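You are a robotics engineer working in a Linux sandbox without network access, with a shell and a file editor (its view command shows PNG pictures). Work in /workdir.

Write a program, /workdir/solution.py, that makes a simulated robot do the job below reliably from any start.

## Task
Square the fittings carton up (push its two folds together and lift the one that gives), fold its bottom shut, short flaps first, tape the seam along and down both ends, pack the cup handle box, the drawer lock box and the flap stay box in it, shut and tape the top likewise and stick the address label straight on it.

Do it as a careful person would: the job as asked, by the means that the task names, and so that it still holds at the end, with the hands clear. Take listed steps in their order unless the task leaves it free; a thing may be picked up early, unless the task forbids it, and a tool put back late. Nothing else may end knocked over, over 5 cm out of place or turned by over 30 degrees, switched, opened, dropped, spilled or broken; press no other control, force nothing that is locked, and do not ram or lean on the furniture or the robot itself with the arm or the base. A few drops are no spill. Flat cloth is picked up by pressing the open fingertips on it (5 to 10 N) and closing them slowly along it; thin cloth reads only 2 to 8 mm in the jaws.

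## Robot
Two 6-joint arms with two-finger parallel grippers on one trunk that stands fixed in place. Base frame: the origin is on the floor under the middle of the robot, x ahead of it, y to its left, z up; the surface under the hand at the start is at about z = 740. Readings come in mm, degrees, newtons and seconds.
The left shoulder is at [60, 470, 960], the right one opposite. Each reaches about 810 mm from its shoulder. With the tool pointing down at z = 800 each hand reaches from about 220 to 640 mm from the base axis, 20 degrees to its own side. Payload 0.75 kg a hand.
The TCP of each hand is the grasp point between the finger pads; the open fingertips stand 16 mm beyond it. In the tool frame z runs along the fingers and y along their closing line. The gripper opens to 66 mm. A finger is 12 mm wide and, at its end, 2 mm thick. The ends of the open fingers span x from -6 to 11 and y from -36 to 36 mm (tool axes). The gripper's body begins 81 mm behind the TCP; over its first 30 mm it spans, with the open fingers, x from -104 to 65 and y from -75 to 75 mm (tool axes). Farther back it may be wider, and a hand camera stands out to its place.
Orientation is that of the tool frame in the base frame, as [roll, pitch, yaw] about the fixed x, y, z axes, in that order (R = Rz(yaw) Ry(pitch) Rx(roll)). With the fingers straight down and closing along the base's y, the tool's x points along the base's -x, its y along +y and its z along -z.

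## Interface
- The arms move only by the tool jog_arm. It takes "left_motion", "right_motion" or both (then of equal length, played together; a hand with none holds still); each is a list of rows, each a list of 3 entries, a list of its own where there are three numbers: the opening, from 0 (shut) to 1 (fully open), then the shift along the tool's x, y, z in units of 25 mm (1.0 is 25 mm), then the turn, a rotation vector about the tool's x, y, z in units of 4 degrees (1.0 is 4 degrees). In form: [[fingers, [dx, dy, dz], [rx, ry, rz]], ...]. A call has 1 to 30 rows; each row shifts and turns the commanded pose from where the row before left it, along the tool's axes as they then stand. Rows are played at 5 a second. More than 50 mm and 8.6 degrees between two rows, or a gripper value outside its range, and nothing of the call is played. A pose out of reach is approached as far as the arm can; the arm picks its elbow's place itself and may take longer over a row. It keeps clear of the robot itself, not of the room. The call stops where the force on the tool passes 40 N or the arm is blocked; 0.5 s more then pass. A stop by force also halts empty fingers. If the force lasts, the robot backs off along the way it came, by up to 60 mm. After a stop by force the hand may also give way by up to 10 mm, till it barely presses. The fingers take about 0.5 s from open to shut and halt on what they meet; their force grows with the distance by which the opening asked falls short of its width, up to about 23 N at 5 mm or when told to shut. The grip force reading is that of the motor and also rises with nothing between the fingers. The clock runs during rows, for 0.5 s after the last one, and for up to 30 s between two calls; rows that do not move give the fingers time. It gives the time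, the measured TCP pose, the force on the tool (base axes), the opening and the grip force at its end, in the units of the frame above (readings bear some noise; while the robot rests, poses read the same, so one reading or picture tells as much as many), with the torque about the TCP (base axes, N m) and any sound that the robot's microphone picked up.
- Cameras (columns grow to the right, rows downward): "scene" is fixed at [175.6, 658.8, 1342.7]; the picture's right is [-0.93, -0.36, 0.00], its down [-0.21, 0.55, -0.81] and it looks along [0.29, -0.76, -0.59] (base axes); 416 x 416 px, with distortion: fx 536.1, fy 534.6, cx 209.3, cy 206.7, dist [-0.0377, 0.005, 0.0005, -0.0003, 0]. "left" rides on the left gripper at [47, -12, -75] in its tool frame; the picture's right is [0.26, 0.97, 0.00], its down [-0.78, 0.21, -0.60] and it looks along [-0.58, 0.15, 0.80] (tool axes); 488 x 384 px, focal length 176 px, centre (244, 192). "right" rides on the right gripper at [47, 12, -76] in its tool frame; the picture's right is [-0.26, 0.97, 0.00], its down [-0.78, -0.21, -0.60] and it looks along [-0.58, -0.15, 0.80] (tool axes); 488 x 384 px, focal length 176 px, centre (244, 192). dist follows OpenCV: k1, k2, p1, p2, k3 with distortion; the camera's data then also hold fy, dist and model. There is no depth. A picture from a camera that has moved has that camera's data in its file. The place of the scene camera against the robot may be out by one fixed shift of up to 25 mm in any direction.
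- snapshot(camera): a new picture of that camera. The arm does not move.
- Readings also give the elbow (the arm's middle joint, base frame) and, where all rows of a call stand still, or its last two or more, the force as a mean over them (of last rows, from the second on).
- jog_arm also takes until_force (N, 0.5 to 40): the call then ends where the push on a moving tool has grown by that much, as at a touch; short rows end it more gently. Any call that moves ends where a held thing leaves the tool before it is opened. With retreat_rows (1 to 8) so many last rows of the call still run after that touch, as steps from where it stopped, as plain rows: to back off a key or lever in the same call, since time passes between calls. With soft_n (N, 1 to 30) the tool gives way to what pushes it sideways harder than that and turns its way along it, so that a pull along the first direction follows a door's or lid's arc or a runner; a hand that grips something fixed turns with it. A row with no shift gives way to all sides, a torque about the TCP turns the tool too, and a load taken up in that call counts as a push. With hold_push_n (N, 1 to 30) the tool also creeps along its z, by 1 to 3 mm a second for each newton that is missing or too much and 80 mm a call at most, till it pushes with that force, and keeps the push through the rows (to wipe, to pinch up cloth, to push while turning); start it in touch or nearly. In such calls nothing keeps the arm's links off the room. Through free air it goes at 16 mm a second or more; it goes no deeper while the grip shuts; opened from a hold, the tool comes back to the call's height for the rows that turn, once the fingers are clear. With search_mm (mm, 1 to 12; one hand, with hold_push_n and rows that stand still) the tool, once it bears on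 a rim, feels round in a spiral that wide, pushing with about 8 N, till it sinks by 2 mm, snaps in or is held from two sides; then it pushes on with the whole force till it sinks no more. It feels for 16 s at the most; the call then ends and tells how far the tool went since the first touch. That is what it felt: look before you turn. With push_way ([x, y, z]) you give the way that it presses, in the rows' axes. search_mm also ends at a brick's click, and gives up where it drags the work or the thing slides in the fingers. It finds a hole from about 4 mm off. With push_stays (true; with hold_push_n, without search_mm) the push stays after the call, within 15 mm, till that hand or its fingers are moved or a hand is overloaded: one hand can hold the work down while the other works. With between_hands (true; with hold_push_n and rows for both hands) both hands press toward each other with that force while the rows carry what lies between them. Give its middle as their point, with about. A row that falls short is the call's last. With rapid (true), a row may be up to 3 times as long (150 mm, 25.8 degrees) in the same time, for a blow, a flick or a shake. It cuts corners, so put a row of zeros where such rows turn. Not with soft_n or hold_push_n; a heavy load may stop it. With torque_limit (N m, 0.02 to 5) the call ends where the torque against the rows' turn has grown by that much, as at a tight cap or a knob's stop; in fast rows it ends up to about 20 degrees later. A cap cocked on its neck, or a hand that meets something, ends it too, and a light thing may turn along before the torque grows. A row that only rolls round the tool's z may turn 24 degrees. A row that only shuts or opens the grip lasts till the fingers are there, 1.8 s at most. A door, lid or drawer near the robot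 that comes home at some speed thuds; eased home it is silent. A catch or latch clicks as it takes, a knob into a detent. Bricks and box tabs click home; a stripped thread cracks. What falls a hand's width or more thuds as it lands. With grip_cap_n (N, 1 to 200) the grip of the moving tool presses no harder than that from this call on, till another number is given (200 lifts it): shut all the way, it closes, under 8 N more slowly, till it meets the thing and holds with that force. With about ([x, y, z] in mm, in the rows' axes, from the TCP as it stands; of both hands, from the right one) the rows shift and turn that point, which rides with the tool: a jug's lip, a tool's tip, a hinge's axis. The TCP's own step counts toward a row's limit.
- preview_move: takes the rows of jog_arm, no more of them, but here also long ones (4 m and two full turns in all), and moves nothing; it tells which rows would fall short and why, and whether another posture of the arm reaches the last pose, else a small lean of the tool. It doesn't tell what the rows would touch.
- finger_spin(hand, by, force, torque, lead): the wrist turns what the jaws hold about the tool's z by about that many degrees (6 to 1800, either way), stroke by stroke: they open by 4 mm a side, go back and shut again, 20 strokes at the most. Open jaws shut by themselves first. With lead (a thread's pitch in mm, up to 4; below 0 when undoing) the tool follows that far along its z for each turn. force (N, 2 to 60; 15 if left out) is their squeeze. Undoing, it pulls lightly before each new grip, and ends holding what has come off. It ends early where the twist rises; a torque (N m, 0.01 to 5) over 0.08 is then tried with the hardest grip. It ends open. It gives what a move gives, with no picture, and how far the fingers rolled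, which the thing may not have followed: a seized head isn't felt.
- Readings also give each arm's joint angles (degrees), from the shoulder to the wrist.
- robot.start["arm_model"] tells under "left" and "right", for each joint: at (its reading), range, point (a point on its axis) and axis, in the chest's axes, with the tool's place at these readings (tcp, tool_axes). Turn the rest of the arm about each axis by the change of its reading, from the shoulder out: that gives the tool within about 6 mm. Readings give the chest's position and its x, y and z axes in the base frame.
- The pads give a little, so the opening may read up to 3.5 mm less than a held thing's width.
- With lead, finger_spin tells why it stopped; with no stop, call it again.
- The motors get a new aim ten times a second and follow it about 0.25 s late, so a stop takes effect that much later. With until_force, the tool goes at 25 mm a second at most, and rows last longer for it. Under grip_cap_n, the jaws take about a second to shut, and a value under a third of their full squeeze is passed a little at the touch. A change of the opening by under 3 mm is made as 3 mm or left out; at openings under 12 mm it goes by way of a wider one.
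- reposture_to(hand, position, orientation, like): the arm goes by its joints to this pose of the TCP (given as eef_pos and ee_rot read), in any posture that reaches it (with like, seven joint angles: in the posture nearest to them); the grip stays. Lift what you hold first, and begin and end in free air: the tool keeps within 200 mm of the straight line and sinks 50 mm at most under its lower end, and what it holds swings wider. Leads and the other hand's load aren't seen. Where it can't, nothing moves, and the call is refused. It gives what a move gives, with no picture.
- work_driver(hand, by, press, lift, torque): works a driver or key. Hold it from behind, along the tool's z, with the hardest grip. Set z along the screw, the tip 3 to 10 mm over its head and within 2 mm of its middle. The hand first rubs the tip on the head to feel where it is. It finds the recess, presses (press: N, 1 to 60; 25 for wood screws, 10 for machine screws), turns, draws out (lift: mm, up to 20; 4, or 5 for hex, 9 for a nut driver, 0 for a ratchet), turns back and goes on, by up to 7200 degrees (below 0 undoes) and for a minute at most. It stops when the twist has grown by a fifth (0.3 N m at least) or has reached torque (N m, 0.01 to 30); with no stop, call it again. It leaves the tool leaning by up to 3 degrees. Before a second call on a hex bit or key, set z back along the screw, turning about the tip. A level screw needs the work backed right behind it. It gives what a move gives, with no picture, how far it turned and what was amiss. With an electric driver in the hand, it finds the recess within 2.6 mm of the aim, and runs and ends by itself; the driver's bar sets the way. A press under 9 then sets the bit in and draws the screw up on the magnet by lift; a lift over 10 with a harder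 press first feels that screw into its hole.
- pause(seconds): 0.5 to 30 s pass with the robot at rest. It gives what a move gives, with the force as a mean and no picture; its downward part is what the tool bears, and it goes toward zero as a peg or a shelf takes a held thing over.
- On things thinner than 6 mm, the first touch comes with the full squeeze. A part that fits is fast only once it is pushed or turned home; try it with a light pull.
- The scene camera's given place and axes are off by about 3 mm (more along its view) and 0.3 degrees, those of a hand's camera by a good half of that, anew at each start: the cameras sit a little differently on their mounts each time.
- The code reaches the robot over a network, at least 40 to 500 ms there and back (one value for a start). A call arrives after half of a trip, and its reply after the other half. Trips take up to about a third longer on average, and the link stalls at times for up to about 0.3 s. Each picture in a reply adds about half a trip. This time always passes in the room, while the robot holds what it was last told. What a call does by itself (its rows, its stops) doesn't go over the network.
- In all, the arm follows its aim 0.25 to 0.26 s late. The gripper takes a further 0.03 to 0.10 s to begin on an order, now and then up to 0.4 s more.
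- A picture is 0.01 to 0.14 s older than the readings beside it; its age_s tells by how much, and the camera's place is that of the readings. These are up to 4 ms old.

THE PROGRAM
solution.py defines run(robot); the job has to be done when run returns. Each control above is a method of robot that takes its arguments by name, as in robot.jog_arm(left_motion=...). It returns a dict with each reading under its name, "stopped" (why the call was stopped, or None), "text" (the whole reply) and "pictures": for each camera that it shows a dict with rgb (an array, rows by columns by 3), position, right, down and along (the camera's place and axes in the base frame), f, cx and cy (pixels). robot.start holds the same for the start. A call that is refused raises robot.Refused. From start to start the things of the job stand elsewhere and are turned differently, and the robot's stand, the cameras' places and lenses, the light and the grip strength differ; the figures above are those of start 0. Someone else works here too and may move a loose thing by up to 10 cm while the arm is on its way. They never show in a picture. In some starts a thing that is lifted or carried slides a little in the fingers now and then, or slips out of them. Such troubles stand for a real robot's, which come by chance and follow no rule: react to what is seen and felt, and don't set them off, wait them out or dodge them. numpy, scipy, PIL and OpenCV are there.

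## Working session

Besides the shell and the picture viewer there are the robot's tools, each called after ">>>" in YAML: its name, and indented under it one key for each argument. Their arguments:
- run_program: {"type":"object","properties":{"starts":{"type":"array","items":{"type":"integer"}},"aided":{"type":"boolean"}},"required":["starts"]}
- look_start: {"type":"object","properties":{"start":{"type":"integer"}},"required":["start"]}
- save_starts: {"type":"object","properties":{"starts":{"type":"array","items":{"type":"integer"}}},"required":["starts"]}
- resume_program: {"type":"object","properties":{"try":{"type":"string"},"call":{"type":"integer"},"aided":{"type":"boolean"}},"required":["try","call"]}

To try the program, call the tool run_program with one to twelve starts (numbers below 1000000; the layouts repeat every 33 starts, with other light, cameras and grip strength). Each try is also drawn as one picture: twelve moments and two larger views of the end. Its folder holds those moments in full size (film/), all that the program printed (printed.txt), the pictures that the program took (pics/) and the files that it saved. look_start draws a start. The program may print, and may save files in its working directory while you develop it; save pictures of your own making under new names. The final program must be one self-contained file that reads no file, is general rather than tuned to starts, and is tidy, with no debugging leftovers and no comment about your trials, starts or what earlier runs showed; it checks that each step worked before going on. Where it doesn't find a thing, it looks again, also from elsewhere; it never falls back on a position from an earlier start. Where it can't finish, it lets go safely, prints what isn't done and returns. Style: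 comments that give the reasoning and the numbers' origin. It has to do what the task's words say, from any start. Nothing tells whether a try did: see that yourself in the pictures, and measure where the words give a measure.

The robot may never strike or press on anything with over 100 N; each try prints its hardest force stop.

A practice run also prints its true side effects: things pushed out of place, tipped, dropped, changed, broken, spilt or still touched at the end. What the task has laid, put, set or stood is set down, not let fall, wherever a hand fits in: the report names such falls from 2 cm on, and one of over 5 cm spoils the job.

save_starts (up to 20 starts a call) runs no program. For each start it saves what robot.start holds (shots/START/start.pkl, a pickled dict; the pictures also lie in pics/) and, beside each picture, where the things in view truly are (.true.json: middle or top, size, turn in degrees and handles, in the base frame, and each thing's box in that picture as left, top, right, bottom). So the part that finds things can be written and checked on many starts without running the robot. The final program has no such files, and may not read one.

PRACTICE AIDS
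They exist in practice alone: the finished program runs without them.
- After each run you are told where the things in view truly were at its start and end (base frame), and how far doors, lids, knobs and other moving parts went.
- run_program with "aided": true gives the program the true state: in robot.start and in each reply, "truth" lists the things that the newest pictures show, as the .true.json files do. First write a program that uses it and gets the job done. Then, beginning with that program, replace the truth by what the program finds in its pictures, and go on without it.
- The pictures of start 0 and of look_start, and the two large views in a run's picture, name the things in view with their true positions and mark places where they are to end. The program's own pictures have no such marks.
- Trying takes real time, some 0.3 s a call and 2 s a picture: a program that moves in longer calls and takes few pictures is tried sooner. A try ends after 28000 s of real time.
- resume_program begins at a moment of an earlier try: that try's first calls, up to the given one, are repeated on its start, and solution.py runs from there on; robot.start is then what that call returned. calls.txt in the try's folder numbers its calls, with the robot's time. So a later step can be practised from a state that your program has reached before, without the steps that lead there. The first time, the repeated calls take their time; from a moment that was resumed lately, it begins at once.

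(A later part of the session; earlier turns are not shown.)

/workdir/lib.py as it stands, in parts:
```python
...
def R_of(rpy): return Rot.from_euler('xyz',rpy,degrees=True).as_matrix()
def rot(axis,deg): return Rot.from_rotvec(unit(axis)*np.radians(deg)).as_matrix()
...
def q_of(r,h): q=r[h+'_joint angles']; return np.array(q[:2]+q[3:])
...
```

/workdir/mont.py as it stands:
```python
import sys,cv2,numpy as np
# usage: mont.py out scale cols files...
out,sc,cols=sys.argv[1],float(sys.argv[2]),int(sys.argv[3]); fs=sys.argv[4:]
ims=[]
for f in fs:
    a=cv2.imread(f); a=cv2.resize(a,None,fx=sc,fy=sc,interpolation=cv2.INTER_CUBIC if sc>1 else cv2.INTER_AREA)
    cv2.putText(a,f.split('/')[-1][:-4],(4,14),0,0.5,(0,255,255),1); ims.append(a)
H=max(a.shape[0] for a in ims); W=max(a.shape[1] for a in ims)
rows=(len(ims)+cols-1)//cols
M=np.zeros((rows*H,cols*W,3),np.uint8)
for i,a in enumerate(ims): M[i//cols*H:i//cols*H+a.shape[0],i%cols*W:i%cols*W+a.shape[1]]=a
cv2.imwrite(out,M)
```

>>> run_program:
  starts: [27,30]
  aided: true

```text
start 27: the program ran to its end; ended at 127 s after 90 calls; force stops 0; side effects: none; picture: runs/005_start27/film.png
truly, at the start (base frame, mm): fittings carton middle [380.0, -155.0, 742.0], turned -90.0 degrees; cup handle box middle [277.0, 168.0, 761.0], turned 119.0 degrees; fittings carton inside top [335.0, -155.0, 818.0], turned -90.0 degrees; drawer lock box middle [398.0, 225.0, 760.0], turned -78.0 degrees; flap stay box middle [404.0, 70.0, 757.0], turned -167.0 degrees; address label middle [505.0, 140.0, 815.0], turned -90.0 degrees; fittings carton back wall middle [380.0, -305.0, 751.0], turned to 178.0 degrees (shut 90.0, open 0.0); fittings carton back bottom flap middle [291.0, -305.0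, 751.0], turned to 0.0 degrees (shut 90.0, open 0.0); fittings carton left wall middle [380.0, -120.0, 748.0], turned to 2.0 degrees (shut 90.0, open 0.0); fittings carton front bottom flap middle [291.0, -155.0, 742.0], turned to 0.0 degrees (shut 90.0, open 0.0); fittings carton left bottom flap middle [295.0, -120.0, 748.0], turned to 0.0 degrees (shut 90.0, open 0.0); fittings carton back top flap middle [469.0, -305.0, 751.0], turned to 0.0 degrees (shut 90.0, open 0.0); fittings carton front top flap middle [469.0, -155.0, 742.0], turned to 0.0 degrees (shut 90.0, open 0.0); fittings carton left top flap middle [465.0, -120.0, 748.0], turned to 0.0 degrees (shut 90.0, open 0.0); label feeder middle [531.0, 140.0, 777.0], turned -90.0 degrees; leaflet middle [739.0, -230.0, 873.0], turned -90.0 degrees
truly, at the end (base frame, mm): fittings carton middle [380.0, -155.0, 742.0], turned -90.0 degrees; cup handle box middle [277.0, 168.0, 761.0], turned 119.0 degrees; fittings carton inside top [335.0, -155.0, 818.0], turned -90.0 degrees; flap stay box middle [404.0, 70.0, 757.0], turned -167.0 degrees; address label middle [505.0, 140.0, 815.0], turned -90.0 degrees; fittings carton left wall middle [380.0, -120.0, 748.0], turned to 2.0 degrees (shut 90.0, open 0.0); fittings carton left bottom flap middle [295.0, -120.0, 748.0], turned to 0.0 degrees (shut 90.0, open 0.0); fittings carton left top flap middle [465.0, -120.0, 748.0], turned to 0.0 degrees (shut 90.0, open 0.0); fittings carton front bottom flap middle [291.0, -155.0, 742.0], turned to 0.0 degrees (shut 90.0, open 0.0); fittings carton front top flap middle [469.0, -155.0, 742.0], turned to 0.0 degrees (shut 90.0, open 0.0); fittings carton back wall middle [380.0, -305.0, 751.0], turned to 178.0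 degrees (shut 90.0, open 0.0); red tape gun middle [404.0, -566.0, 769.0], turned 10.0 degrees; fittings carton back bottom flap middle [291.0, -305.0, 751.0], turned to 0.0 degrees (shut 90.0, open 0.0); fittings carton back top flap middle [469.0, -305.0, 751.0], turned to 0.0 degrees (shut 90.0, open 0.0); fittings carton right wall middle [380.0, -340.0, 744.0], turned to 2.0 degrees (shut 90.0, open 0.0); fittings carton right bottom flap middle [295.0, -340.0, 744.0], turned to -0.0 degrees (shut 90.0, open 0.0)
truly, parts that move: fittings carton back wall turns from 90 (shut) to 0 (open) degrees: 178 at the start, 178 to 178 on the way, 178 at the end; fittings carton back bottom flap turns from 90 (shut) to 0 (open) degrees: 0 at the start, 0 to 0 on the way, 0 at the end; fittings carton left wall turns from 90 (shut) to 0 (open) degrees: 2 at the start, 2 to 2 on the way, 2 at the end; fittings carton front bottom flap turns from 90 (shut) to 0 (open) degrees: 0 at the start, 0 to 0 on the way, 0 at the end; fittings carton left bottom flap turns from 90 (shut) to 0 (open) degrees: 0 at the start, 0 to 0 on the way, 0 at the end; fittings carton back top flap turns from 90 (shut) to 0 (open) degrees: 0 at the start, 0 to 0 on the way, 0 at the end; fittings carton front top flap turns from 90 (shut) to 0 (open) degrees: 0 at the start, 0 to 0 on the way, 0 at the end; fittings carton left top flap turns from 90 (shut) to 0 (open) degrees: 0 at the start, 0 to 0 on the way, 0 at the end
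 t=48.7 r [ 277. -196.  963.] err [-1.  -1.  -7.1] a0.9 F [ 0.  0. -2.] o 65.9
#34 t=53.7 r [ 401. -394.  900.] err [ 0.2  1.6 -2.2] a0.7 F [ 3.  1. -1.] o 65.9
#36 t=58.0 r [ 284. -245.  913.] err [-0.2 -1.2  0. ] a0.5 F [-2. -2. -0.] o 65.9
#38 t=62.2 r [ 407. -241.  959.] err [ 1.5  0.6 -5.9] a1.1 F [ 3.  4. -0.] o 65.9
#40 t=64.9 r [ 350. -334.  900.] err [ 0.9  1.1 -2.7] a0.6 F [ 3.  2. -1.] o 65.9
#42 t=69.4 r [ 329. -161.  895.] err [ 3.7 -0.3  2.8] a0.4 F [1. 1. 1.] o 65.9
#44 t=72.2 r [ 327. -244.  949.] err [ 1.9 -0.3 -6.3] a0.8 F [ 1.  1. -1.] o 65.9
#46 t=75.1 r [ 380. -520. 1050.] err [ -2.9  -0.3 -10.9] a2.1 F [ 1. -0. -2.] o 65.9
#47 t=79.2 l [ 365. -195.  985.] err [-1.3  0.9 -1.7] a0.5 F [-3.  5. -0.] o 65.9
#49 t=81.5 l [ 280. -164.  955.] err [  1.8  -1.3 -16.4] a1.4 F [ 3. -5. -2.] o 65.9
#51 t=83.0 l [ 331. -187.  939.] err [ 2.6  0.4 -0.4] a0.3 F [-3.  4.  0.] o 65.9
#53 t=84.7 l [ 313. -220.  968.] err [-0.2 -0.9 -1.2] a0.4 F [-2.  4.  0.] o 65.9
#55 t=88.8 l [300. -66. 894.] err [  1.2   0.9 -14.4] a1.6 F [ 3. -5. -1.] o 65.9
#57 t=91.0 l [ 265. -105.  917.] err [  1.4  -0.6 -13.5] a1.2 F [ 4. -5. -1.] o 65.9
#59 t=93.9 l [ 321. -213.  945.] err [ 0.9 -0.3  0.2] a0.2 F [-4.  6. -0.] o 65.9
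#61 t=96.0 l [ 277. -162.  942.] err [  1.1  -2.2 -16.7] a1.2 F [ 3. -6. -1.] o 65.9
#63 t=97.8 l [ 282. -224.  926.] err [ 0.1 -1.2 -0.9] a0.3 F [-3.  6. -0.] o 65.9
#65 t=100.1 l [ 367. -188.  980.] err [  1.1  -0.8 -19.7] a1.4 F [ 4. -6. -1.] o 65.9
#67 t=102.0 l [ 378. -176.  932.] err [ 0.6 -0.2 -0.8] a0.3 F [-4.  5.  1.] o 65.9
#69 t=104.1 l [ 338. -133.  953.] err [  1.   -2.1 -16. ] a1.6 F [ 5. -5. -1.] o 65.9
#71 t=106.0 l [ 371. -143.  961.] err [ -1.1  -1.6 -18.6] a1.5 F [ 5. -6. -1.] o 65.9
#73 t=108.4 l [ 298. -126.  930.] err [-0.2 -0.3 -8.9] a1.1 F [-2.  2. -1.] o 65.9
#75 t=111.1 l [ 346. -177.  970.] err [  1.3  -0.7 -18.5] a1.4 F [ 4. -6. -1.] o 65.9
#77 t=114.2 l [285. -97. 927.] err [  1.4   0.1 -11.4] a1.5 F [ 0. -1. -1.] o 65.9
#79 t=117.1 l [ 342. -164.  942.] err [ 1.2 -1.6 -0.9] a0.6 F [ 1. -1.  1.] o 65.9
#81 t=118.4 l [ 324. -150.  950.] err [  0.5  -1.6 -15.4] a1.2 F [ 3. -5. -2.] o 65.9
#83 t=119.8 l [ 349. -160.  964.] err [ 1.6 -0.9 -0.4] a0.4 F [-3.  4.  0.] o 65.9
#85 t=122.1 l [ 365. -162.  945.] err [  0.9  -1.9 -16.8] a1.2 F [ 3. -5. -2.] o 65.9
#87 t=124.6 l [ 339. -170.  940.] err [-0.5 -1.7 -0.4] a0.2 F [-4.  5.  0.] o 65.9
#89 t=126.5 l [ 360. -138.  971.] err [  1.3  -1.2 -17. ] a1.5 F [ 4. -5. -1.] o 65.9

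start 30: the program ran to its end; ended at 130 s after 90 calls; force stops 0; side effects: none; picture: runs/005_start30/film.png
truly, at the start (base frame, mm): fittings carton middle [380.0, -155.0, 742.0], turned -90.0 degrees; cup handle box middle [278.0, 141.0, 761.0], turned -115.0 degrees; fittings carton inside top [335.0, -155.0, 818.0], turned -90.0 degrees; drawer lock box middle [369.0, 248.0, 760.0], turned -100.0 degrees; flap stay box middle [473.0, 21.0, 757.0], turned 179.0 degrees; address label middle [505.0, 140.0, 815.0], turned -90.0 degrees; fittings carton left bottom flap middle [295.0, -120.0, 748.0], turned to 0.0 degrees (shut 90.0, open 0.0); fittings carton left wall middle [380.0, -120.0, 748.0], turned to 2.0 degrees (shut 90.0, open 0.0); fittings carton front bottom flap middle [291.0, -155.0, 742.0], turned to 0.0 degrees (shut 90.0, open 0.0); fittings carton left top flap middle [465.0, -120.0, 748.0], turned to 0.0 degrees (shut 90.0, open 0.0); fittings carton front top flap middle [469.0, -155.0, 742.0], turned to 0.0 degrees (shut 90.0, open 0.0); fittings carton back bottom flap middle [291.0, -305.0, 751.0], turned to 0.0 degrees (shut 90.0, open 0.0); fittings carton back wall middle [380.0, -305.0, 751.0], turned to 178.0 degrees (shut 90.0, open 0.0); label feeder middle [531.0, 140.0, 777.0], turned -90.0 degrees; fittings carton right bottom flap middle [295.0, -340.0, 744.0], turned to -0.0 degrees (shut 90.0, open 0.0); fittings carton right wall middle [380.0, -340.0, 744.0], turned to 2.0 degrees (shut 90.0, open 0.0)
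truly, at the end (base frame, mm): cup handle box middle [278.0, 141.0, 761.0], turned -115.0 degrees; fittings carton inside top [335.0, -155.0, 818.0], turned -90.0 degrees; drawer lock box middle [369.0, 248.0, 760.0], turned -100.0 degrees; address label middle [505.0, 140.0, 815.0], turned -90.0 degrees; fittings carton left wall middle [380.0, -120.0, 748.0], turned to 2.0 degrees (shut 90.0, open 0.0); fittings carton left bottom flap middle [295.0, -120.0, 748.0], turned to 0.0 degrees (shut 90.0, open 0.0); fittings carton front bottom flap middle [291.0, -155.0, 742.0], turned to 0.0 degrees (shut 90.0, open 0.0); fittings carton left top flap middle [465.0, -120.0, 748.0], turned to 0.0 degrees (shut 90.0, open 0.0); fittings carton front top flap middle [469.0, -155.0, 742.0], turned to 0.0 degrees (shut 90.0, open 0.0); fittings carton back wall middle [380.0, -305.0, 751.0], turned to 178.0 degrees (shut 90.0, open 0.0); fittings carton back bottom flap middle [291.0, -305.0, 751.0], turned to 0.0 degrees (shut 90.0, open 0.0); fittings carton back top flap middle [469.0, -305.0, 751.0], turned to 0.0 degrees (shut 90.0, open 0.0); red tape gun middle [404.0, -566.0, 769.0], turned 10.0 degrees; fittings carton right wall middle [380.0, -340.0, 744.0], turned to 2.0 degrees (shut 90.0, open 0.0); fittings carton right bottom flap middle [295.0, -340.0, 744.0], turned to -0.0 degrees (shut 90.0, open 0.0); fittings carton right top flap middle [465.0, -340.0, 744.0], turned to -0.0 degrees (shut 90.0, open 0.0)
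truly, parts that move: fittings carton left bottom flap turns from 90 (shut) to 0 (open) degrees: 0 at the start, 0 to 0 on the way, 0 at the end; fittings carton left wall turns from 90 (shut) to 0 (open) degrees: 2 at the start, 2 to 2 on the way, 2 at the end; fittings carton front bottom flap turns from 90 (shut) to 0 (open) degrees: 0 at the start, 0 to 0 on the way, 0 at the end; fittings carton left top flap turns from 90 (shut) to 0 (open) degrees: 0 at the start, 0 to 0 on the way, 0 at the end; fittings carton front top flap turns from 90 (shut) to 0 (open) degrees: 0 at the start, 0 to 0 on the way, 0 at the end; fittings carton back bottom flap turns from 90 (shut) to 0 (open) degrees: 0 at the start, 0 to 0 on the way, 0 at the end; fittings carton back wall turns from 90 (shut) to 0 (open) degrees: 178 at the start, 178 to 178 on the way, 178 at the end; fittings carton right bottom flap turns from 90 (shut) to 0 (open) degrees: -0 at the start, -0 to -0 on the way, -0 at the end
66.0
#32 t=49.9 r [ 277. -196.  963.] err [-0.9 -0.9 -7.1] a0.8 F [ 0.  0. -2.] o 66.0
#34 t=55.0 r [ 401. -394.  900.] err [ 1.4  1.7 -3.3] a0.8 F [ 3.  1. -1.] o 66.0
#36 t=59.3 r [ 284. -245.  913.] err [-0.2 -0.6  0. ] a0.6 F [-2. -2. -0.] o 66.0
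#38 t=63.7 r [ 407. -241.  959.] err [ 1.1 -0.2 -7.1] a0.8 F [ 3.  4. -1.] o 66.0
#40 t=66.4 r [ 350. -334.  900.] err [ 0.8  1.  -2.7] a0.7 F [ 3.  2. -1.] o 66.0
#42 t=71.0 r [ 329. -161.  895.] err [ 3.1 -0.3  2.2] a0.7 F [1. 0. 1.] o 66.0
#44 t=74.0 r [ 327. -244.  949.] err [ 0.8  0.5 -5.9] a1.2 F [ 0. -0. -2.] o 66.0
#46 t=77.0 r [ 380. -520. 1050.] err [-2.8  1.4 -9.7] a2.3 F [-0. -0. -1.] o 66.0
#47 t=81.2 l [ 365. -195.  985.] err [0.1 1.5 0.5] a0.4 F [-3.  3. -0.] o 66.0
#49 t=83.5 l [ 280. -164.  955.] err [  2.5  -1.1 -16.3] a1.4 F [ 3. -4. -1.] o 66.0
#51 t=85.1 l [ 331. -187.  939.] err [ 3.1 -0.1  0.2] a0.6 F [-3.  4.  0.] o 66.0
#53 t=86.9 l [ 313. -220.  968.] err [-0.7 -1.2 -2.5] a0.6 F [-2.  4.  0.] o 66.0
#55 t=91.0 l [300. -66. 894.] err [  2.6  -0.1 -14.3] a1.4 F [ 5. -6. -1.] o 66.0
#57 t=93.4 l [ 265. -105.  917.] err [  2.6   0.6 -14.5] a1.3 F [ 3. -5. -1.] o 66.0
#59 t=96.4 l [ 321. -213.  945.] err [1.4 1.3 0.4] a0.7 F [-3.  5.  0.] o 66.0
#61 t=98.6 l [ 277. -162.  942.] err [  0.9  -0.7 -17.2] a1.4 F [ 3. -6. -1.] o 66.0
#63 t=100.5 l [ 282. -224.  926.] err [-0.1  0.   0.1] a0.3 F [-3.  5. -0.] o 66.0
#65 t=102.9 l [ 367. -188.  980.] err [  1.1  -1.3 -19.2] a1.5 F [ 4. -5. -1.] o 66.0
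#67 t=104.8 l [ 378. -176.  932.] err [ 1.7 -0.1 -1.2] a0.6 F [-3.  4.  1.] o 66.0
#69 t=107.0 l [ 338. -133.  953.] err [  1.2  -1.7 -17.4] a1.6 F [ 4. -5. -2.] o 66.0
#71 t=108.9 l [ 371. -143.  961.] err [ -0.1  -1.6 -18.4] a1.4 F [ 5. -6. -2.] o 66.0
#73 t=111.5 l [ 298. -126.  930.] err [ 1.  -0.4 -7.2] a1.0 F [-3.  3. -0.] o 66.0
#75 t=114.2 l [ 346. -177.  970.] err [  3.1   0.4 -17.8] a1.3 F [ 4. -6. -1.] o 66.0
#77 t=117.4 l [285. -97. 927.] err [  1.7   0.4 -10. ] a1.2 F [ 1. -1. -1.] o 66.0
#79 t=120.4 l [ 342. -164.  942.] err [ 2.9  0.  -2.4] a0.6 F [ 1. -1.  0.] o 66.0
#81 t=121.7 l [ 324. -150.  950.] err [  1.6  -0.7 -15.3] a1.4 F [ 3. -4. -2.] o 66.0
#83 t=123.3 l [ 349. -160.  964.] err [ 2.5 -0.   0.2] a0.5 F [-3.  4.  0.] o 66.0
#85 t=125.6 l [ 365. -162.  945.] err [  2.2  -1.1 -17.3] a1.2 F [ 2. -4. -2.] o 66.0
#87 t=128.2 l [ 339. -170.  940.] err [ 1.  -1.9 -0.4] a0.3 F [-1.  2.  1.] o 66.0
#89 t=130.2 l [ 360. -138.  971.] err [  0.3  -0.9 -17.3] a1.5 F [ 3. -4. -1.] o 66.0
```

```bash
cd /workdir; python3 mont.py tmp/a.png 1 4 $(ls runs/005_start27/my/*.png | awk 'NR%4==1'); python3 - <<'E'
import pickle,glob
T={}
for f in sorted(glob.glob('/workdir/runs/005_start27/my/*.pkl')):
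    for t in pickle.load(open(f,'rb'))['truth']: T[t['name']]=t
for n,t in T.items():
    if 'carton' in n or 'gun' in n or 'label' in n: print(n[-22:],[ (k,v) for k,v in t.items() if k in('centre','size','pivot','axis','handles','top','now')])
E
```

```text
fittings carton [('centre', [380.0, -155.0, 742.0]), ('size', [220.0, 101.0, 4.0])]
fittings carton inside [('top', [335.0, -155.0, 818.0]), ('size', [208.0, 138.0])]
address label [('centre', [505.0, 140.0, 815.0]), ('size', [76.0, 114.0, 0.0])]
arton left bottom flap [('centre', [295.0, -120.0, 748.0]), ('handles', [[265.0, -144.0, 749.0]]), ('axis', [0.0, -1.0, 0.03]), ('pivot', [333.0, -120.0, 748.0]), ('now', 0.0)]
rton front bottom flap [('centre', [291.0, -155.0, 742.0]), ('handles', [[261.0, -119.0, 742.0]]), ('axis', [0.0, 1.0, 0.0]), ('pivot', [329.0, -155.0, 742.0]), ('now', 0.0)]
tings carton left wall [('centre', [380.0, -120.0, 748.0]), ('axis', [-1.0, 0.0, 0.0]), ('pivot', [380.0, -195.0, 749.0]), ('now', 2.0)]
s carton left top flap [('centre', [465.0, -120.0, 748.0]), ('handles', [[495.0, -120.0, 748.0]]), ('axis', [0.0, 1.0, -0.03]), ('pivot', [427.0, -120.0, 748.0]), ('now', 0.0)]
 carton front top flap [('centre', [469.0, -155.0, 742.0]), ('handles', [[499.0, -155.0, 742.0]]), ('axis', [0.0, -1.0, 0.0]), ('pivot', [431.0, -155.0, 742.0]), ('now', 0.0)]
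arton back bottom flap [('centre', [291.0, -305.0, 751.0]), ('handles', [[261.0, -341.0, 751.0]]), ('axis', [0.0, -1.0, 0.0]), ('pivot', [329.0, -305.0, 751.0]), ('now', 0.0)]
tings carton back wall [('centre', [380.0, -305.0, 751.0]), ('axis', [-1.0, 0.0, 0.0]), ('pivot', [380.0, -415.0, 749.0]), ('now', 178.0)]
s carton back top flap [('centre', [469.0, -305.0, 751.0]), ('handles', [[499.0, -305.0, 751.0]]), ('axis', [0.0, 1.0, 0.0]), ('pivot', [431.0, -305.0, 751.0]), ('now', 0.0)]
label feeder [('centre', [531.0, 140.0, 777.0]), ('size', [120.0, 118.0, 75.0])]
red tape gun [('centre', [404.0, -566.0, 769.0]), ('size', [307.0, 125.0, 58.0]), ('handles', [[315.0, -599.0, 769.0]])]
ings carton right wall [('centre', [380.0, -340.0, 744.0]), ('axis', [-1.0, 0.0, 0.0]), ('pivot', [380.0, -265.0, 743.0]), ('now', 2.0)]
 carton right top flap [('centre', [465.0, -340.0, 744.0]), ('handles', [[495.0, -340.0, 744.0]]), ('axis', [0.0, -1.0, 0.03]), ('pivot', [427.0, -340.0, 744.0]), ('now', -0.0)]
rton right bottom flap [('centre', [295.0, -340.0, 744.0]), ('handles', [[265.0, -316.0, 744.0]]), ('axis', [0.0, 1.0, -0.03]), ('pivot', [333.0, -340.0, 744.0]), ('now', -0.0)]
```

View /workdir/tmp/a.png

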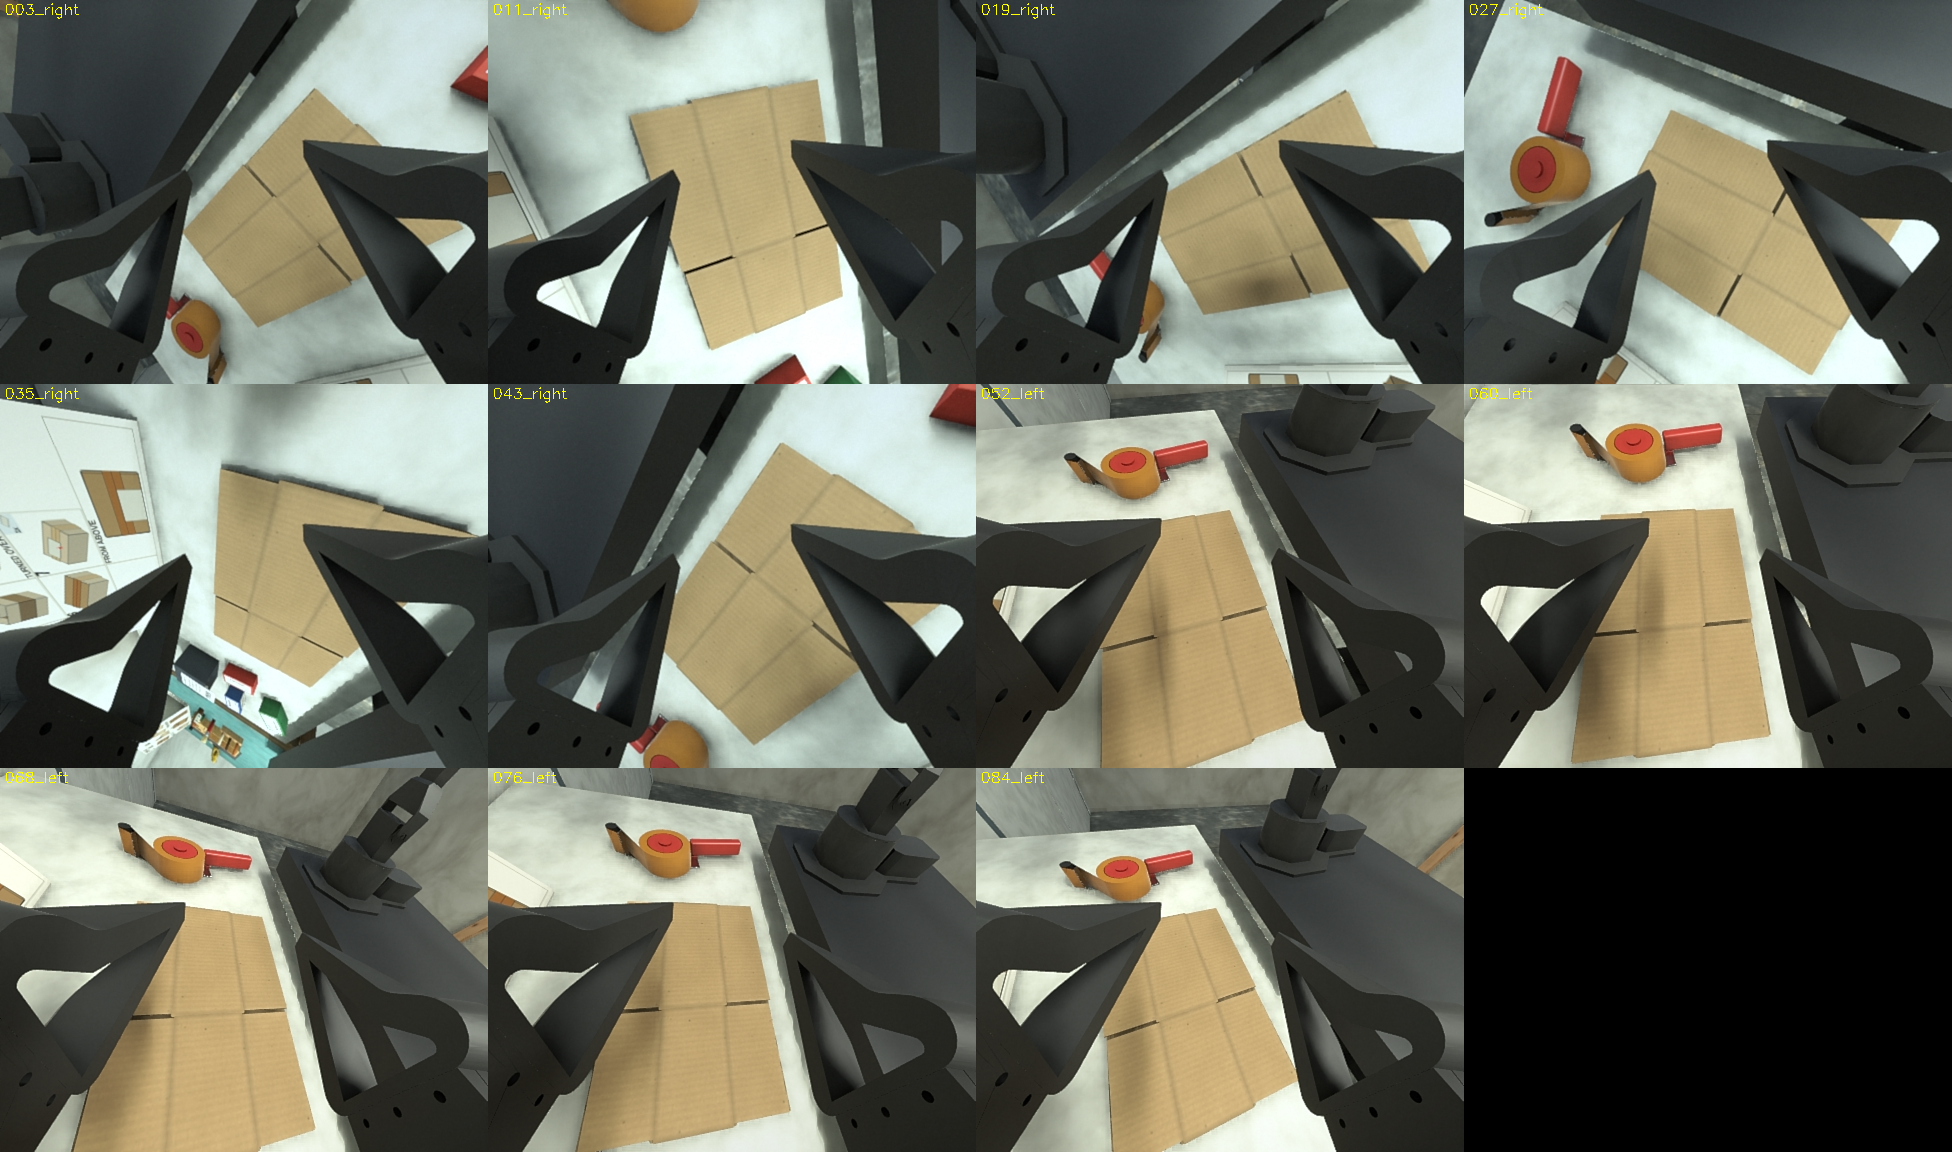

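```bash
cd /workdir; cat > vis.py <<'E'
from lib import *
import cv2
from scipy.optimize import least_squares
from scipy.ndimage import map_coordinates
class Cam:
    def __init__(s,pic):
        s.rgb=pic['rgb']; s.p=np.array(pic['position'],float)
        U,_,V=np.linalg.svd(np.column_stack([pic['right'],pic['down'],pic['along']])); s.R=U@V
        s.f=np.array([pic['f'],pic.get('fy',pic['f'])]); s.c=np.array([pic['cx'],pic['cy']]); s.k=pic.get('dist')
    def proj(s,P,p=None,R=None):
        p=s.p if p is None else p; R=s.R if R is None else R
        q=(np.asarray(P)-p)@R; z=np.maximum(q[...,2:],5); u=q[...,:2]/z
        if s.k is not None:
            r2=np.minimum((u**2).sum(-1,keepdims=True),2); u=u*(1+s.k[0]*r2+s.k[1]*r2*r2)
        return u*s.f+s.c-0.5
    def ray(s,uv):
        u=(np.asarray(uv,float)+0.5-s.c)/s.f
        if s.k is not None:
            u0=u.copy()
            for _ in range(4): r2=(u**2).sum(-1,keepdims=True); u=u0/(1+s.k[0]*r2+s.k[1]*r2*r2)
        return np.concatenate([u,np.ones(u.shape[:-1]+(1,))],-1)@s.R.T
    def on_z(s,uv,z):
        d=s.ray(uv); return s.p+d*((z-s.p[2])/d[...,2:])
def chroma(rgb):
    a=cv2.GaussianBlur(rgb.astype(np.float32),(0,0),0.6)+4; L=np.log(a)
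    lum=a.mean(2); rb=L[...,0]-L[...,2]; gm=L[...,1]-(L[...,0]+L[...,2])/2
    m=(lum>np.percentile(lum,60))&(np.abs(rb)<0.35)&(np.abs(gm)<0.15)
    return lum,rb-np.median(rb[m]),gm-np.median(gm[m])
def samp(im,uv): return map_coordinates(im,[uv[...,1],uv[...,0]],order=1,mode='constant',cval=np.nan)
E
cat > tmp/cal1.py <<'E'
import sys,glob; sys.path.insert(0,'/workdir')
from vis import *
# outline, counter-clockwise seen from above
def outline():
    P=[(253,-412,752),(329,-412,752),(329,-416.5,750),(431,-416.5,750),(431,-412,752),(507,-412,752),(507,-198,752),(507,-197,743),(507,-48,743),(507,-48,745),(431,-48,745),(431,-43.5,744),(329,-43.5,744),(329,-48,745),(253,-48,745),(253,-48,743),(253,-197,743),(253,-198,752)]
    P=np.array(P,float); pts=[];tan=[]
    for a,b in zip(P,np.roll(P,-1,0)):
        L=np.linalg.norm((b-a)[:2])
        if L<20: continue
        for t in np.arange(6,L-5,5): pts.append(a+(b-a)*t/L); tan.append((b-a)/L)
    return np.array(pts),np.array(tan)
PT,TN=outline()
out=[];ims=[]
for run in sys.argv[1:]:
  for f in sorted(glob.glob(f'runs/{run}/my/*.pkl')):
    d=pickle.load(open(f,'rb')); c=Cam(d['pic']); h=d['cam']
    lum,rb,gm=chroma(c.rgb); card=np.clip(rb/0.6,0,1)*(lum>60)
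    dark=cv2.dilate((lum<62).astype(np.uint8),np.ones((3,3))).astype(float)
    fing=cv2.dilate(cv2.morphologyEx((lum<90).astype(np.uint8),cv2.MORPH_OPEN,np.ones((7,7))),np.ones((5,5))).astype(float)
    x=np.zeros(6)
    pose=lambda x:(c.p+x[:3],Rot.from_rotvec(np.radians(x[3:])).as_matrix()@c.R)
    for rng in (24,16,10,6,4,3):
        uv=c.proj(PT,*pose(x)); t=c.proj(PT+TN,*pose(x))-uv; t/=np.linalg.norm(t,axis=1,keepdims=True); n=np.c_[-t[:,1],t[:,0]]
        s=np.arange(-rng,rng+.1,0.5); Q=uv[:,None]+n[:,None]*s[None,:,None]
        g=samp(card,Q-n[:,None]*1.2)-samp(card,Q+n[:,None]*1.2)
        g[~(samp(fing,Q)<0.01)]=0; g=np.nan_to_num(g)
        k=g.argmax(1); ok=g.max(1)>0.4
        w=np.clip(g-0.7*g.max(1,keepdims=True),0,None)*(np.abs(s[None]-s[k][:,None])<2); so=(w*s).sum(1)/(w.sum(1)+1e-9)
        tgt=uv+n*so[:,None]
        r=least_squares(lambda x:np.r_[((c.proj(PT[ok],*pose(x))-tgt[ok])*n[ok]).sum(1),x[:3]/30,x[3:]/6],x,loss='soft_l1',f_scale=0.5 if rng<8 else 2); x=r.x
    res=r.fun[:-6]; cov=np.linalg.inv(r.jac.T@r.jac)
    p,R=pose(x); pr=np.array(d['r'][h+'_eef_pos']); Rr=R_of(d['r'][h+'_ee_rot'])
    dR=R@c.R.T; pt=p+dR@(pr-c.p); 
    q=q_of(d['r'],h)
    print(f[-13:-4],ok.sum(),'rms %.2f'%np.sqrt(np.mean(res**2)),'sd',np.sqrt(np.diag(cov)[:3].sum()).round(1),'tcp',(pt-pr).round(1),'rot(tool)',(Rr.T@x[3:]).round(1),'q',q.round())
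    out.append(dict(run=run,h=h,q=q,pr=pr,Rr=Rr,pt=pt,Rt=dR@Rr,cov=cov,cam=c.p,x=x,cmd=d['cmd'][h],rms=np.sqrt(np.mean(res**2)),P=PT[ok],tgt=tgt[ok],n=n[ok],pic={k:v for k,v in d['pic'].items() if k!='rgb'}))
pickle.dump(out,open('tmp/cal.pkl','wb'))
E
python3 tmp/cal1.py 005_start27 005_start30 > tmp/o.txt; head -44 tmp/o.txt | cut -c1-150 | awk 'NR<=26 || NR%3==0'; sed -n '45,88p' tmp/o.txt | awk 'NR<=8 || (NR>22 && NR<28)'
```

```text
003_right 182 rms 0.22 sd 2.3 tcp [-2.2 -2.8  7.7] rot(tool) [-0.2  4.1 -1.3] q [44. 30. 75. 20. 97. 79.]
005_right 147 rms 0.27 sd 2.2 tcp [ 2.8 -2.8  8.4] rot(tool) [-2.   4.2 -1.6] q [31. 30. 84. 25. 99. 47.]
007_right 149 rms 0.26 sd 2.5 tcp [ 8.8 -2.  10.1] rot(tool) [-0.2  4.4  0.2] q [ 14.  22. 101.  57.  76.  76.]
009_right 127 rms 0.24 sd 3.7 tcp [10.6 -1.6 10.7] rot(tool) [-1.   3.6  1.3] q [ 16.   3. 127.  68.  57.  57.]
011_right 172 rms 0.36 sd 1.6 tcp [-1.8 -4.6 -3.6] rot(tool) [-3.6 -2.9 -0.8] q [ 30.  31.  81. -17.  94. -61.]
013_right 184 rms 0.26 sd 2.2 tcp [  0.1 -14.3  -3.8] rot(tool) [-3.4 -3.3 -2. ] q [ 51.  39.  66. -40. 112. -58.]
015_right 150 rms 0.28 sd 4.1 tcp [  1.2 -13.2  -5.8] rot(tool) [-3.  -2.6  0.4] q [ 54.  11. 106. -50.  73. -63.]
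017_right 134 rms 0.28 sd 3.5 tcp [-3.4  1.4  1.3] rot(tool) [-4.   0.2  0.2] q [ 29.   5. 112.  -3.  84. -19.]
019_right 162 rms 0.44 sd 3.5 tcp [-4.4 -0.4  3.2] rot(tool) [-0.9  3.5 -0.6] q [47. 23. 89. 13. 92. 63.]
021_right 134 rms 0.18 sd 3.8 tcp [1.2 1.4 9.1] rot(tool) [-2.3  3.1 -0.8] q [ 18.  11. 110.  45.  80.  46.]
023_right 110 rms 0.13 sd 16.8 tcp [-3.2 -0.6  8. ] rot(tool) [-3.2  1.9 -2.1] q [ 27.  27.  82.  22. 110.  26.]
025_right 132 rms 0.17 sd 3.5 tcp [-0.1 -3.7 -0. ] rot(tool) [-4.4  0.1 -2.2] q [ 44.  37.  69. -22. 118. -27.]
027_right 133 rms 0.35 sd 2.3 tcp [-4.  -2.5  2.1] rot(tool) [-4.   1.3 -1.2] q [ 40.  27.  85.  -5. 106.   1.]
029_right 193 rms 0.31 sd 3.2 tcp [ -0.3 -15.6  -4.9] rot(tool) [-3.7 -3.  -1.2] q [ 52.  26.  83. -40. 102. -51.]
031_right 128 rms 0.22 sd 2.8 tcp [0.4 0.3 5.8] rot(tool) [-2.   3.3  0.1] q [ 30.  16. 111.  35.  67.  51.]
033_right 146 rms 0.20 sd 3.1 tcp [-4.4  1.6  4.5] rot(tool) [-1.5  3.1 -0.6] q [40. 13. 98. 20. 90. 53.]
035_right 191 rms 0.43 sd 2.4 tcp [ 1.9 -5.1 -2.8] rot(tool) [-1.5 -0.9  2.6] q [ 16.  -6. 136. -13.  24. -90.]
037_right 122 rms 0.44 sd 2.7 tcp [-4.7 -0.4  2.3] rot(tool) [-2.9  2.6 -0.3] q [ 42.  15. 103.   5.  87.  27.]
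039_right 161 rms 0.29 sd 3.9 tcp [  0.1 -16.   -5.7] rot(tool) [-3.2 -3.5 -0.5] q [ 52.  26.  88. -43.  92. -59.]
041_right 153 rms 0.30 sd 1.8 tcp [-3.3 -3.8 -2.6] rot(tool) [-4.  -0.5  0.8] q [ 36.  10. 113. -18.  72. -31.]
043_right 164 rms 0.22 sd 2.0 tcp [-1.2 -0.9  6.9] rot(tool) [-0.6  4.  -0.6] q [37. 27. 88. 24. 84. 73.]
045_right 119 rms 0.24 sd 6.1 tcp [-3.5 -2.5  4.5] rot(tool) [-3.5  1.9 -1.6] q [ 37.  29.  81.   6. 110.  17.]
/048_left 162 rms 0.22 sd 4.3 tcp [8.2 5.  3.4] rot(tool) [-1.1  0.6 -3.7] q [ 59.  50.  45.  45.  34. 127.]
/050_left 158 rms 0.26 sd 3.0 tcp [10.3  1.7  6.5] rot(tool) [-0.3  1.2 -4. ] q [62. 42. 69. 69. 34. 65.]
/052_left 138 rms 0.20 sd 3.3 tcp [6.4 3.9 6.2] rot(tool) [-0.3  1.5 -2.9] q [57. 57. 40. 58. 50. 89.]
/054_left 175 rms 0.16 sd 2.4 tcp [7.  1.9 3. ] rot(tool) [-1.7  0.3 -3.2] q [ 64.  64.  18.  29.  53. 126.]
/056_left 101 rms 0.36 sd 9.4 tcp [8.  4.1 7.4] rot(tool) [ 2.8  1.7 -2.3] q [55. 57. 39. 33. 87. 19.]
/062_left 119 rms 0.32 sd 3.5 tcp [7.1 3.3 6.2] rot(tool) [ 0.2  1.7 -3. ] q [60. 50. 53. 52. 52. 69.]
/068_left 120 rms 0.21 sd 3.9 tcp [11.1  2.2  7.1] rot(tool) [-1.   1.6 -3.5] q [52. 62. 38. 73. 50. 93.]
/074_left 133 rms 0.35 sd 3.5 tcp [6.8 5.2 7.5] rot(tool) [ 1.   2.1 -2.1] q [54. 58. 37. 53. 76. 55.]
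/080_left 135 rms 0.19 sd 4.0 tcp [8.2 3.5 7.8] rot(tool) [ 0.1  1.7 -3. ] q [54. 52. 54. 76. 48. 73.]
/086_left 118 rms 0.19 sd 14.0 tcp [13.7  1.3  8.6] rot(tool) [-0.4  0.6 -3.8] q [ 58.  46.  71. 111.  23.  64.]
003_right 169 rms 0.23 sd 2.6 tcp [-3.7  1.   0.2] rot(tool) [ 0.3 -2.  -0.4] q [44. 30. 76. 20. 97. 79.]
005_right 136 rms 0.21 sd 3.9 tcp [-4.8 -0.3 -0.5] rot(tool) [ 1.4 -1.8 -0.3] q [31. 30. 83. 25. 99. 47.]
007_right 161 rms 0.30 sd 2.3 tcp [-2.5 -0.5 -1.9] rot(tool) [ 0.7 -1.3 -0.2] q [ 14.  22. 101.  57.  76.  75.]
009_right 176 rms 0.36 sd 2.1 tcp [-6.8  1.9 -1. ] rot(tool) [ 1.  -1.3 -1.4] q [ 16.   2. 127.  68.  57.  56.]
011_right 155 rms 0.41 sd 1.8 tcp [ 1.7 -1.3  2.7] rot(tool) [ 0.7  1.5 -0.3] q [ 30.  30.  81. -17.  94. -61.]
013_right 169 rms 0.27 sd 2.5 tcp [ 1.4 -0.4  5.2] rot(tool) [1.2 0.9 0.1] q [ 51.  39.  66. -40. 111. -59.]
015_right 160 rms 0.30 sd 4.2 tcp [1.2 2.8 6.4] rot(tool) [ 1.2  1.3 -1.2] q [ 54.  11. 106. -50.  73. -63.]
017_right 122 rms 0.27 sd 3.9 tcp [-0.9  0.   3.9] rot(tool) [ 1.9  1.  -0.2] q [ 28.   4. 112.  -2.  84. -20.]
/048_left 159 rms 0.23 sd 4.8 tcp [3.1 4.1 2.5] rot(tool) [ 0.3  1.  -5.2] q [ 59.  50.  45.  45.  34. 127.]
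/050_left 161 rms 0.24 sd 3.0 tcp [ 6.2 -0.5  4.1] rot(tool) [ 0.4 -0.2 -5.7] q [62. 42. 69. 69. 34. 65.]
/052_left 148 rms 0.21 sd 3.0 tcp [2.6 0.2 4.1] rot(tool) [ 0.6  0.5 -4.8] q [57. 58. 39. 57. 50. 90.]
/054_left 174 rms 0.25 sd 2.4 tcp [ 1.2 -2.3  3. ] rot(tool) [-0.3  0.3 -4.8] q [ 64.  63.  18.  29.  52. 126.]
/056_left 115 rms 0.47 sd 13.5 tcp [ 8.   1.1 10.2] rot(tool) [ 3.2  1.9 -4.9] q [55. 57. 38. 33. 87. 20.]
```

```bash
cd /workdir; cat > tmp/cal2.py <<'E'
import sys,glob; sys.path.insert(0,'/workdir')
from vis import *
D=pickle.load(open('tmp/cal.pkl','rb'))
def gtorque(h,q):
    p,R,pts,ax=fk(h,q,True); el,w=pts[2],pts[4]
    ms=[(0.8,SH[h]+(el-SH[h])*0.7,1),(0.75,(el+w)/2,2),(0.45,w+R[:,2]*35,4),(0.6,w+R[:,2]*90-R[:,0]*15,5)]
    return np.array([sum(np.cross(c-pts[j],-Z*m*9.81)@ax[j] for m,c,k in ms if k>=j)/1000 for j in range(6)])
def model(d,x,mode):
    h=d['h']; q=d['q']; dq=x[:6].copy(); tq=d['tq']
    if 'g' in mode: dq+=x[6:12]*tq/np.array([1,6,3,1,1,.1])
    if 'b' in mode: dq+=x[18:24]*np.tanh(tq/np.array([1,.5,.3,.05,.05,.01]))
    if 's' in mode: dq+=x[24:30]*np.sin(np.radians(q))+x[30:36]*np.cos(np.radians(q))
    p0,R0=fk(h,q); p1,R1=fk(h,q+dq); dR=R1@R0.T
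    pt=d['pr']+p1-p0; Rt=dR@d['Rr']
    c=d['c']; cp=pt+dR@(c.p-d['pr']); cR=dR@c.R
    if 'c' in mode: cp=cp+Rt@x[12:15]; cR=Rot.from_rotvec(Rt@np.radians(x[15:18])).as_matrix()@cR
    return cp,cR,pt,Rt
for run in ('005_start27','005_start30'):
  for h in HANDS:
    S=[d for d in D if d['run']==run and d['h']==h]
    for d in S: d['c']=Cam(dict(d['pic'],rgb=None)); d['tq']=gtorque(h,d['q'])
    for mode in ('','c','cg','cb','cs'):
        sig=np.r_[[4]*6,[2]*6,[1.5]*3,[.3]*3,[1]*6,[1]*12]
        def f(x):
            o=[]
            for d in S:
                cp,cR,_,_=model(d,x,mode); o.append(((d['c'].proj(d['P'],cp,cR)-d['tgt'])*d['n']).sum(1)*0.3)
            return np.concatenate(o+[x/sig])
        r=least_squares(f,np.zeros(36),loss='soft_l1',f_scale=0.5); x=r.x
        e=[];a=[]
        for d in S:
            if np.sqrt(np.diag(d['cov'])[:3].sum())<4.5:
                _,_,pt,Rt=model(d,x,mode); e.append(np.linalg.norm(pt-d['pt'])); a.append(np.degrees(Rot.from_matrix(Rt.T@d['Rt']).magnitude()))
        print(run[-2:],h,mode.ljust(3),'px %.2f'%(np.sqrt(np.mean(r.fun[:-36]**2))/.3),'tcp %.1f ang %.2f'%(np.mean(e),np.mean(a)),'off',x[:6].round(1),*[x[a:b].round(1) for m,a,b in(('g',6,12),('c',12,18),('b',18,24),('s',24,36)) if m in mode])
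E
python3 tmp/cal2.py
```

```text
27 left     px 0.50 tcp 2.3 ang 0.59 off [-1.  -0.2 -0.1  2.   1.1  1.4]
27 left c   px 0.40 tcp 2.2 ang 0.66 off [-1.1 -0.3  0.1  2.1  1.   1.2] [-0.7 -0.2  0.7 -0.4  0.   0. ]
27 left cg  px 0.37 tcp 1.8 ang 0.67 off [-1.1  0.2  0.6  2.3  1.1  1.1] [-0.  -0.2 -0.5 -0.2 -0.4 -0.1] [-0.   0.3  0.3 -0.4 -0.2 -0. ]
27 left cb  px 0.38 tcp 2.0 ang 0.66 off [-1.1 -0.2  0.1  2.1  1.   1.2] [-0.3 -0.   0.6 -0.4 -0.  -0. ] [ 0.  -0.   0.  -0.1 -0.1 -0.1]
27 left cs  px 0.36 tcp 1.9 ang 0.59 off [-1.1 -0.1 -0.   2.2  1.3  1.1] [-0.3 -0.   0.4 -0.3 -0.1 -0. ] [-0.1  0.3  0.1  0.1 -0.   0.1 -0.  -0.4 -0.5  0.1 -0.1  0.2]
27 right     px 0.90 tcp 5.1 ang 0.97 off [-1.3  0.8 -1.1  3.1  2.2 -1.1]
27 right c   px 0.48 tcp 4.8 ang 0.65 off [-1.4  0.  -0.4  3.2  1.5 -1.6] [ 0.5 -1.7  2.2  0.   0.1  0. ]
27 right cg  px 0.45 tcp 4.5 ang 0.62 off [-1.4  0.5 -0.4  3.2  1.5 -1.7] [-0.  -0.2 -0.1 -0.3 -0.2 -0.1] [ 0.8 -1.6  2.   0.1  0.   0. ]
27 right cb  px 0.47 tcp 4.7 ang 0.64 off [-1.4  0.1 -0.4  3.2  1.5 -1.6] [ 0.4 -1.5  2.2  0.1  0.   0. ] [ 0.   0.  -0.  -0.1 -0.   0. ]
27 right cs  px 0.44 tcp 4.6 ang 0.62 off [-0.8 -0.1 -0.3  3.1  1.3 -1.8] [ 0.4 -1.5  2.2  0.1  0.   0. ] [-0.4 -0.1 -0.1  0.1  0.3 -0.1 -0.6  0.2 -0.   0.1 -0.   0.2]
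30 left     px 1.11 tcp 2.4 ang 0.50 off [-0.4 -0.6  0.9  1.4 -0.5  3.6]
30 left c   px 1.03 tcp 3.9 ang 0.55 off [-0.4  0.   0.3  1.5 -0.5  3.6] [ 3.2 -0.2 -1.2 -0.1 -0.3 -0. ]
30 left cg  px 1.02 tcp 3.6 ang 0.59 off [-0.5 -0.2  0.5  1.8 -0.5  3.4] [ 0.   0.1 -0.   0.2 -0.2  0.1] [ 3.   0.1 -0.6 -0.1 -0.4 -0. ]
30 left cb  px 1.02 tcp 4.1 ang 0.58 off [-0.4  0.1  0.3  1.5 -0.5  3.5] [ 3.5 -0.1 -1.2 -0.1 -0.3 -0. ] [ 0.   0.   0.  -0.1 -0.  -0. ]
30 left cs  px 1.00 tcp 2.8 ang 0.53 off [-0.5 -0.3  0.9  1.3 -0.2  3.4] [ 1.8  0.1  0.7 -0.  -0.2 -0. ] [ 0.1  0.1 -0.2 -0.1 -0.1  0.3 -0.1 -0.2 -0.3  0.4 -0.   0.1]
30 right     px 0.71 tcp 3.5 ang 0.63 off [ 0.6 -0.5  0.3 -1.5  0.1 -0.1]
30 right c   px 0.49 tcp 4.2 ang 0.58 off [ 0.6 -0.1  0.2 -1.6 -0.1  0. ] [ 2.5  0.3 -1.3 -0.  -0.  -0. ]
30 right cg  px 0.48 tcp 4.1 ang 0.57 off [ 0.7 -0.2  0.3 -1.6 -0.2  0.1] [-0.   0.1 -0.1  0.1 -0.1  0.2] [ 2.4  0.3 -1.3 -0.   0.  -0. ]
30 right cb  px 0.47 tcp 4.2 ang 0.61 off [ 0.7  0.   0.1 -1.6 -0.2  0.1] [ 2.7  0.5 -1.4 -0.  -0.1 -0. ] [ 0.   0.   0.  -0.  -0.1  0. ]
30 right cs  px 0.46 tcp 3.6 ang 0.59 off [ 1.1 -0.3  0.2 -1.6 -0.4 -0.1] [ 1.5  0.5 -0.7 -0.1 -0.  -0. ] [-0.   0.5 -0.   0.1  0.4 -0.1 -0.6 -0.1 -0.3  0.1 -0.1  0.2]
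```

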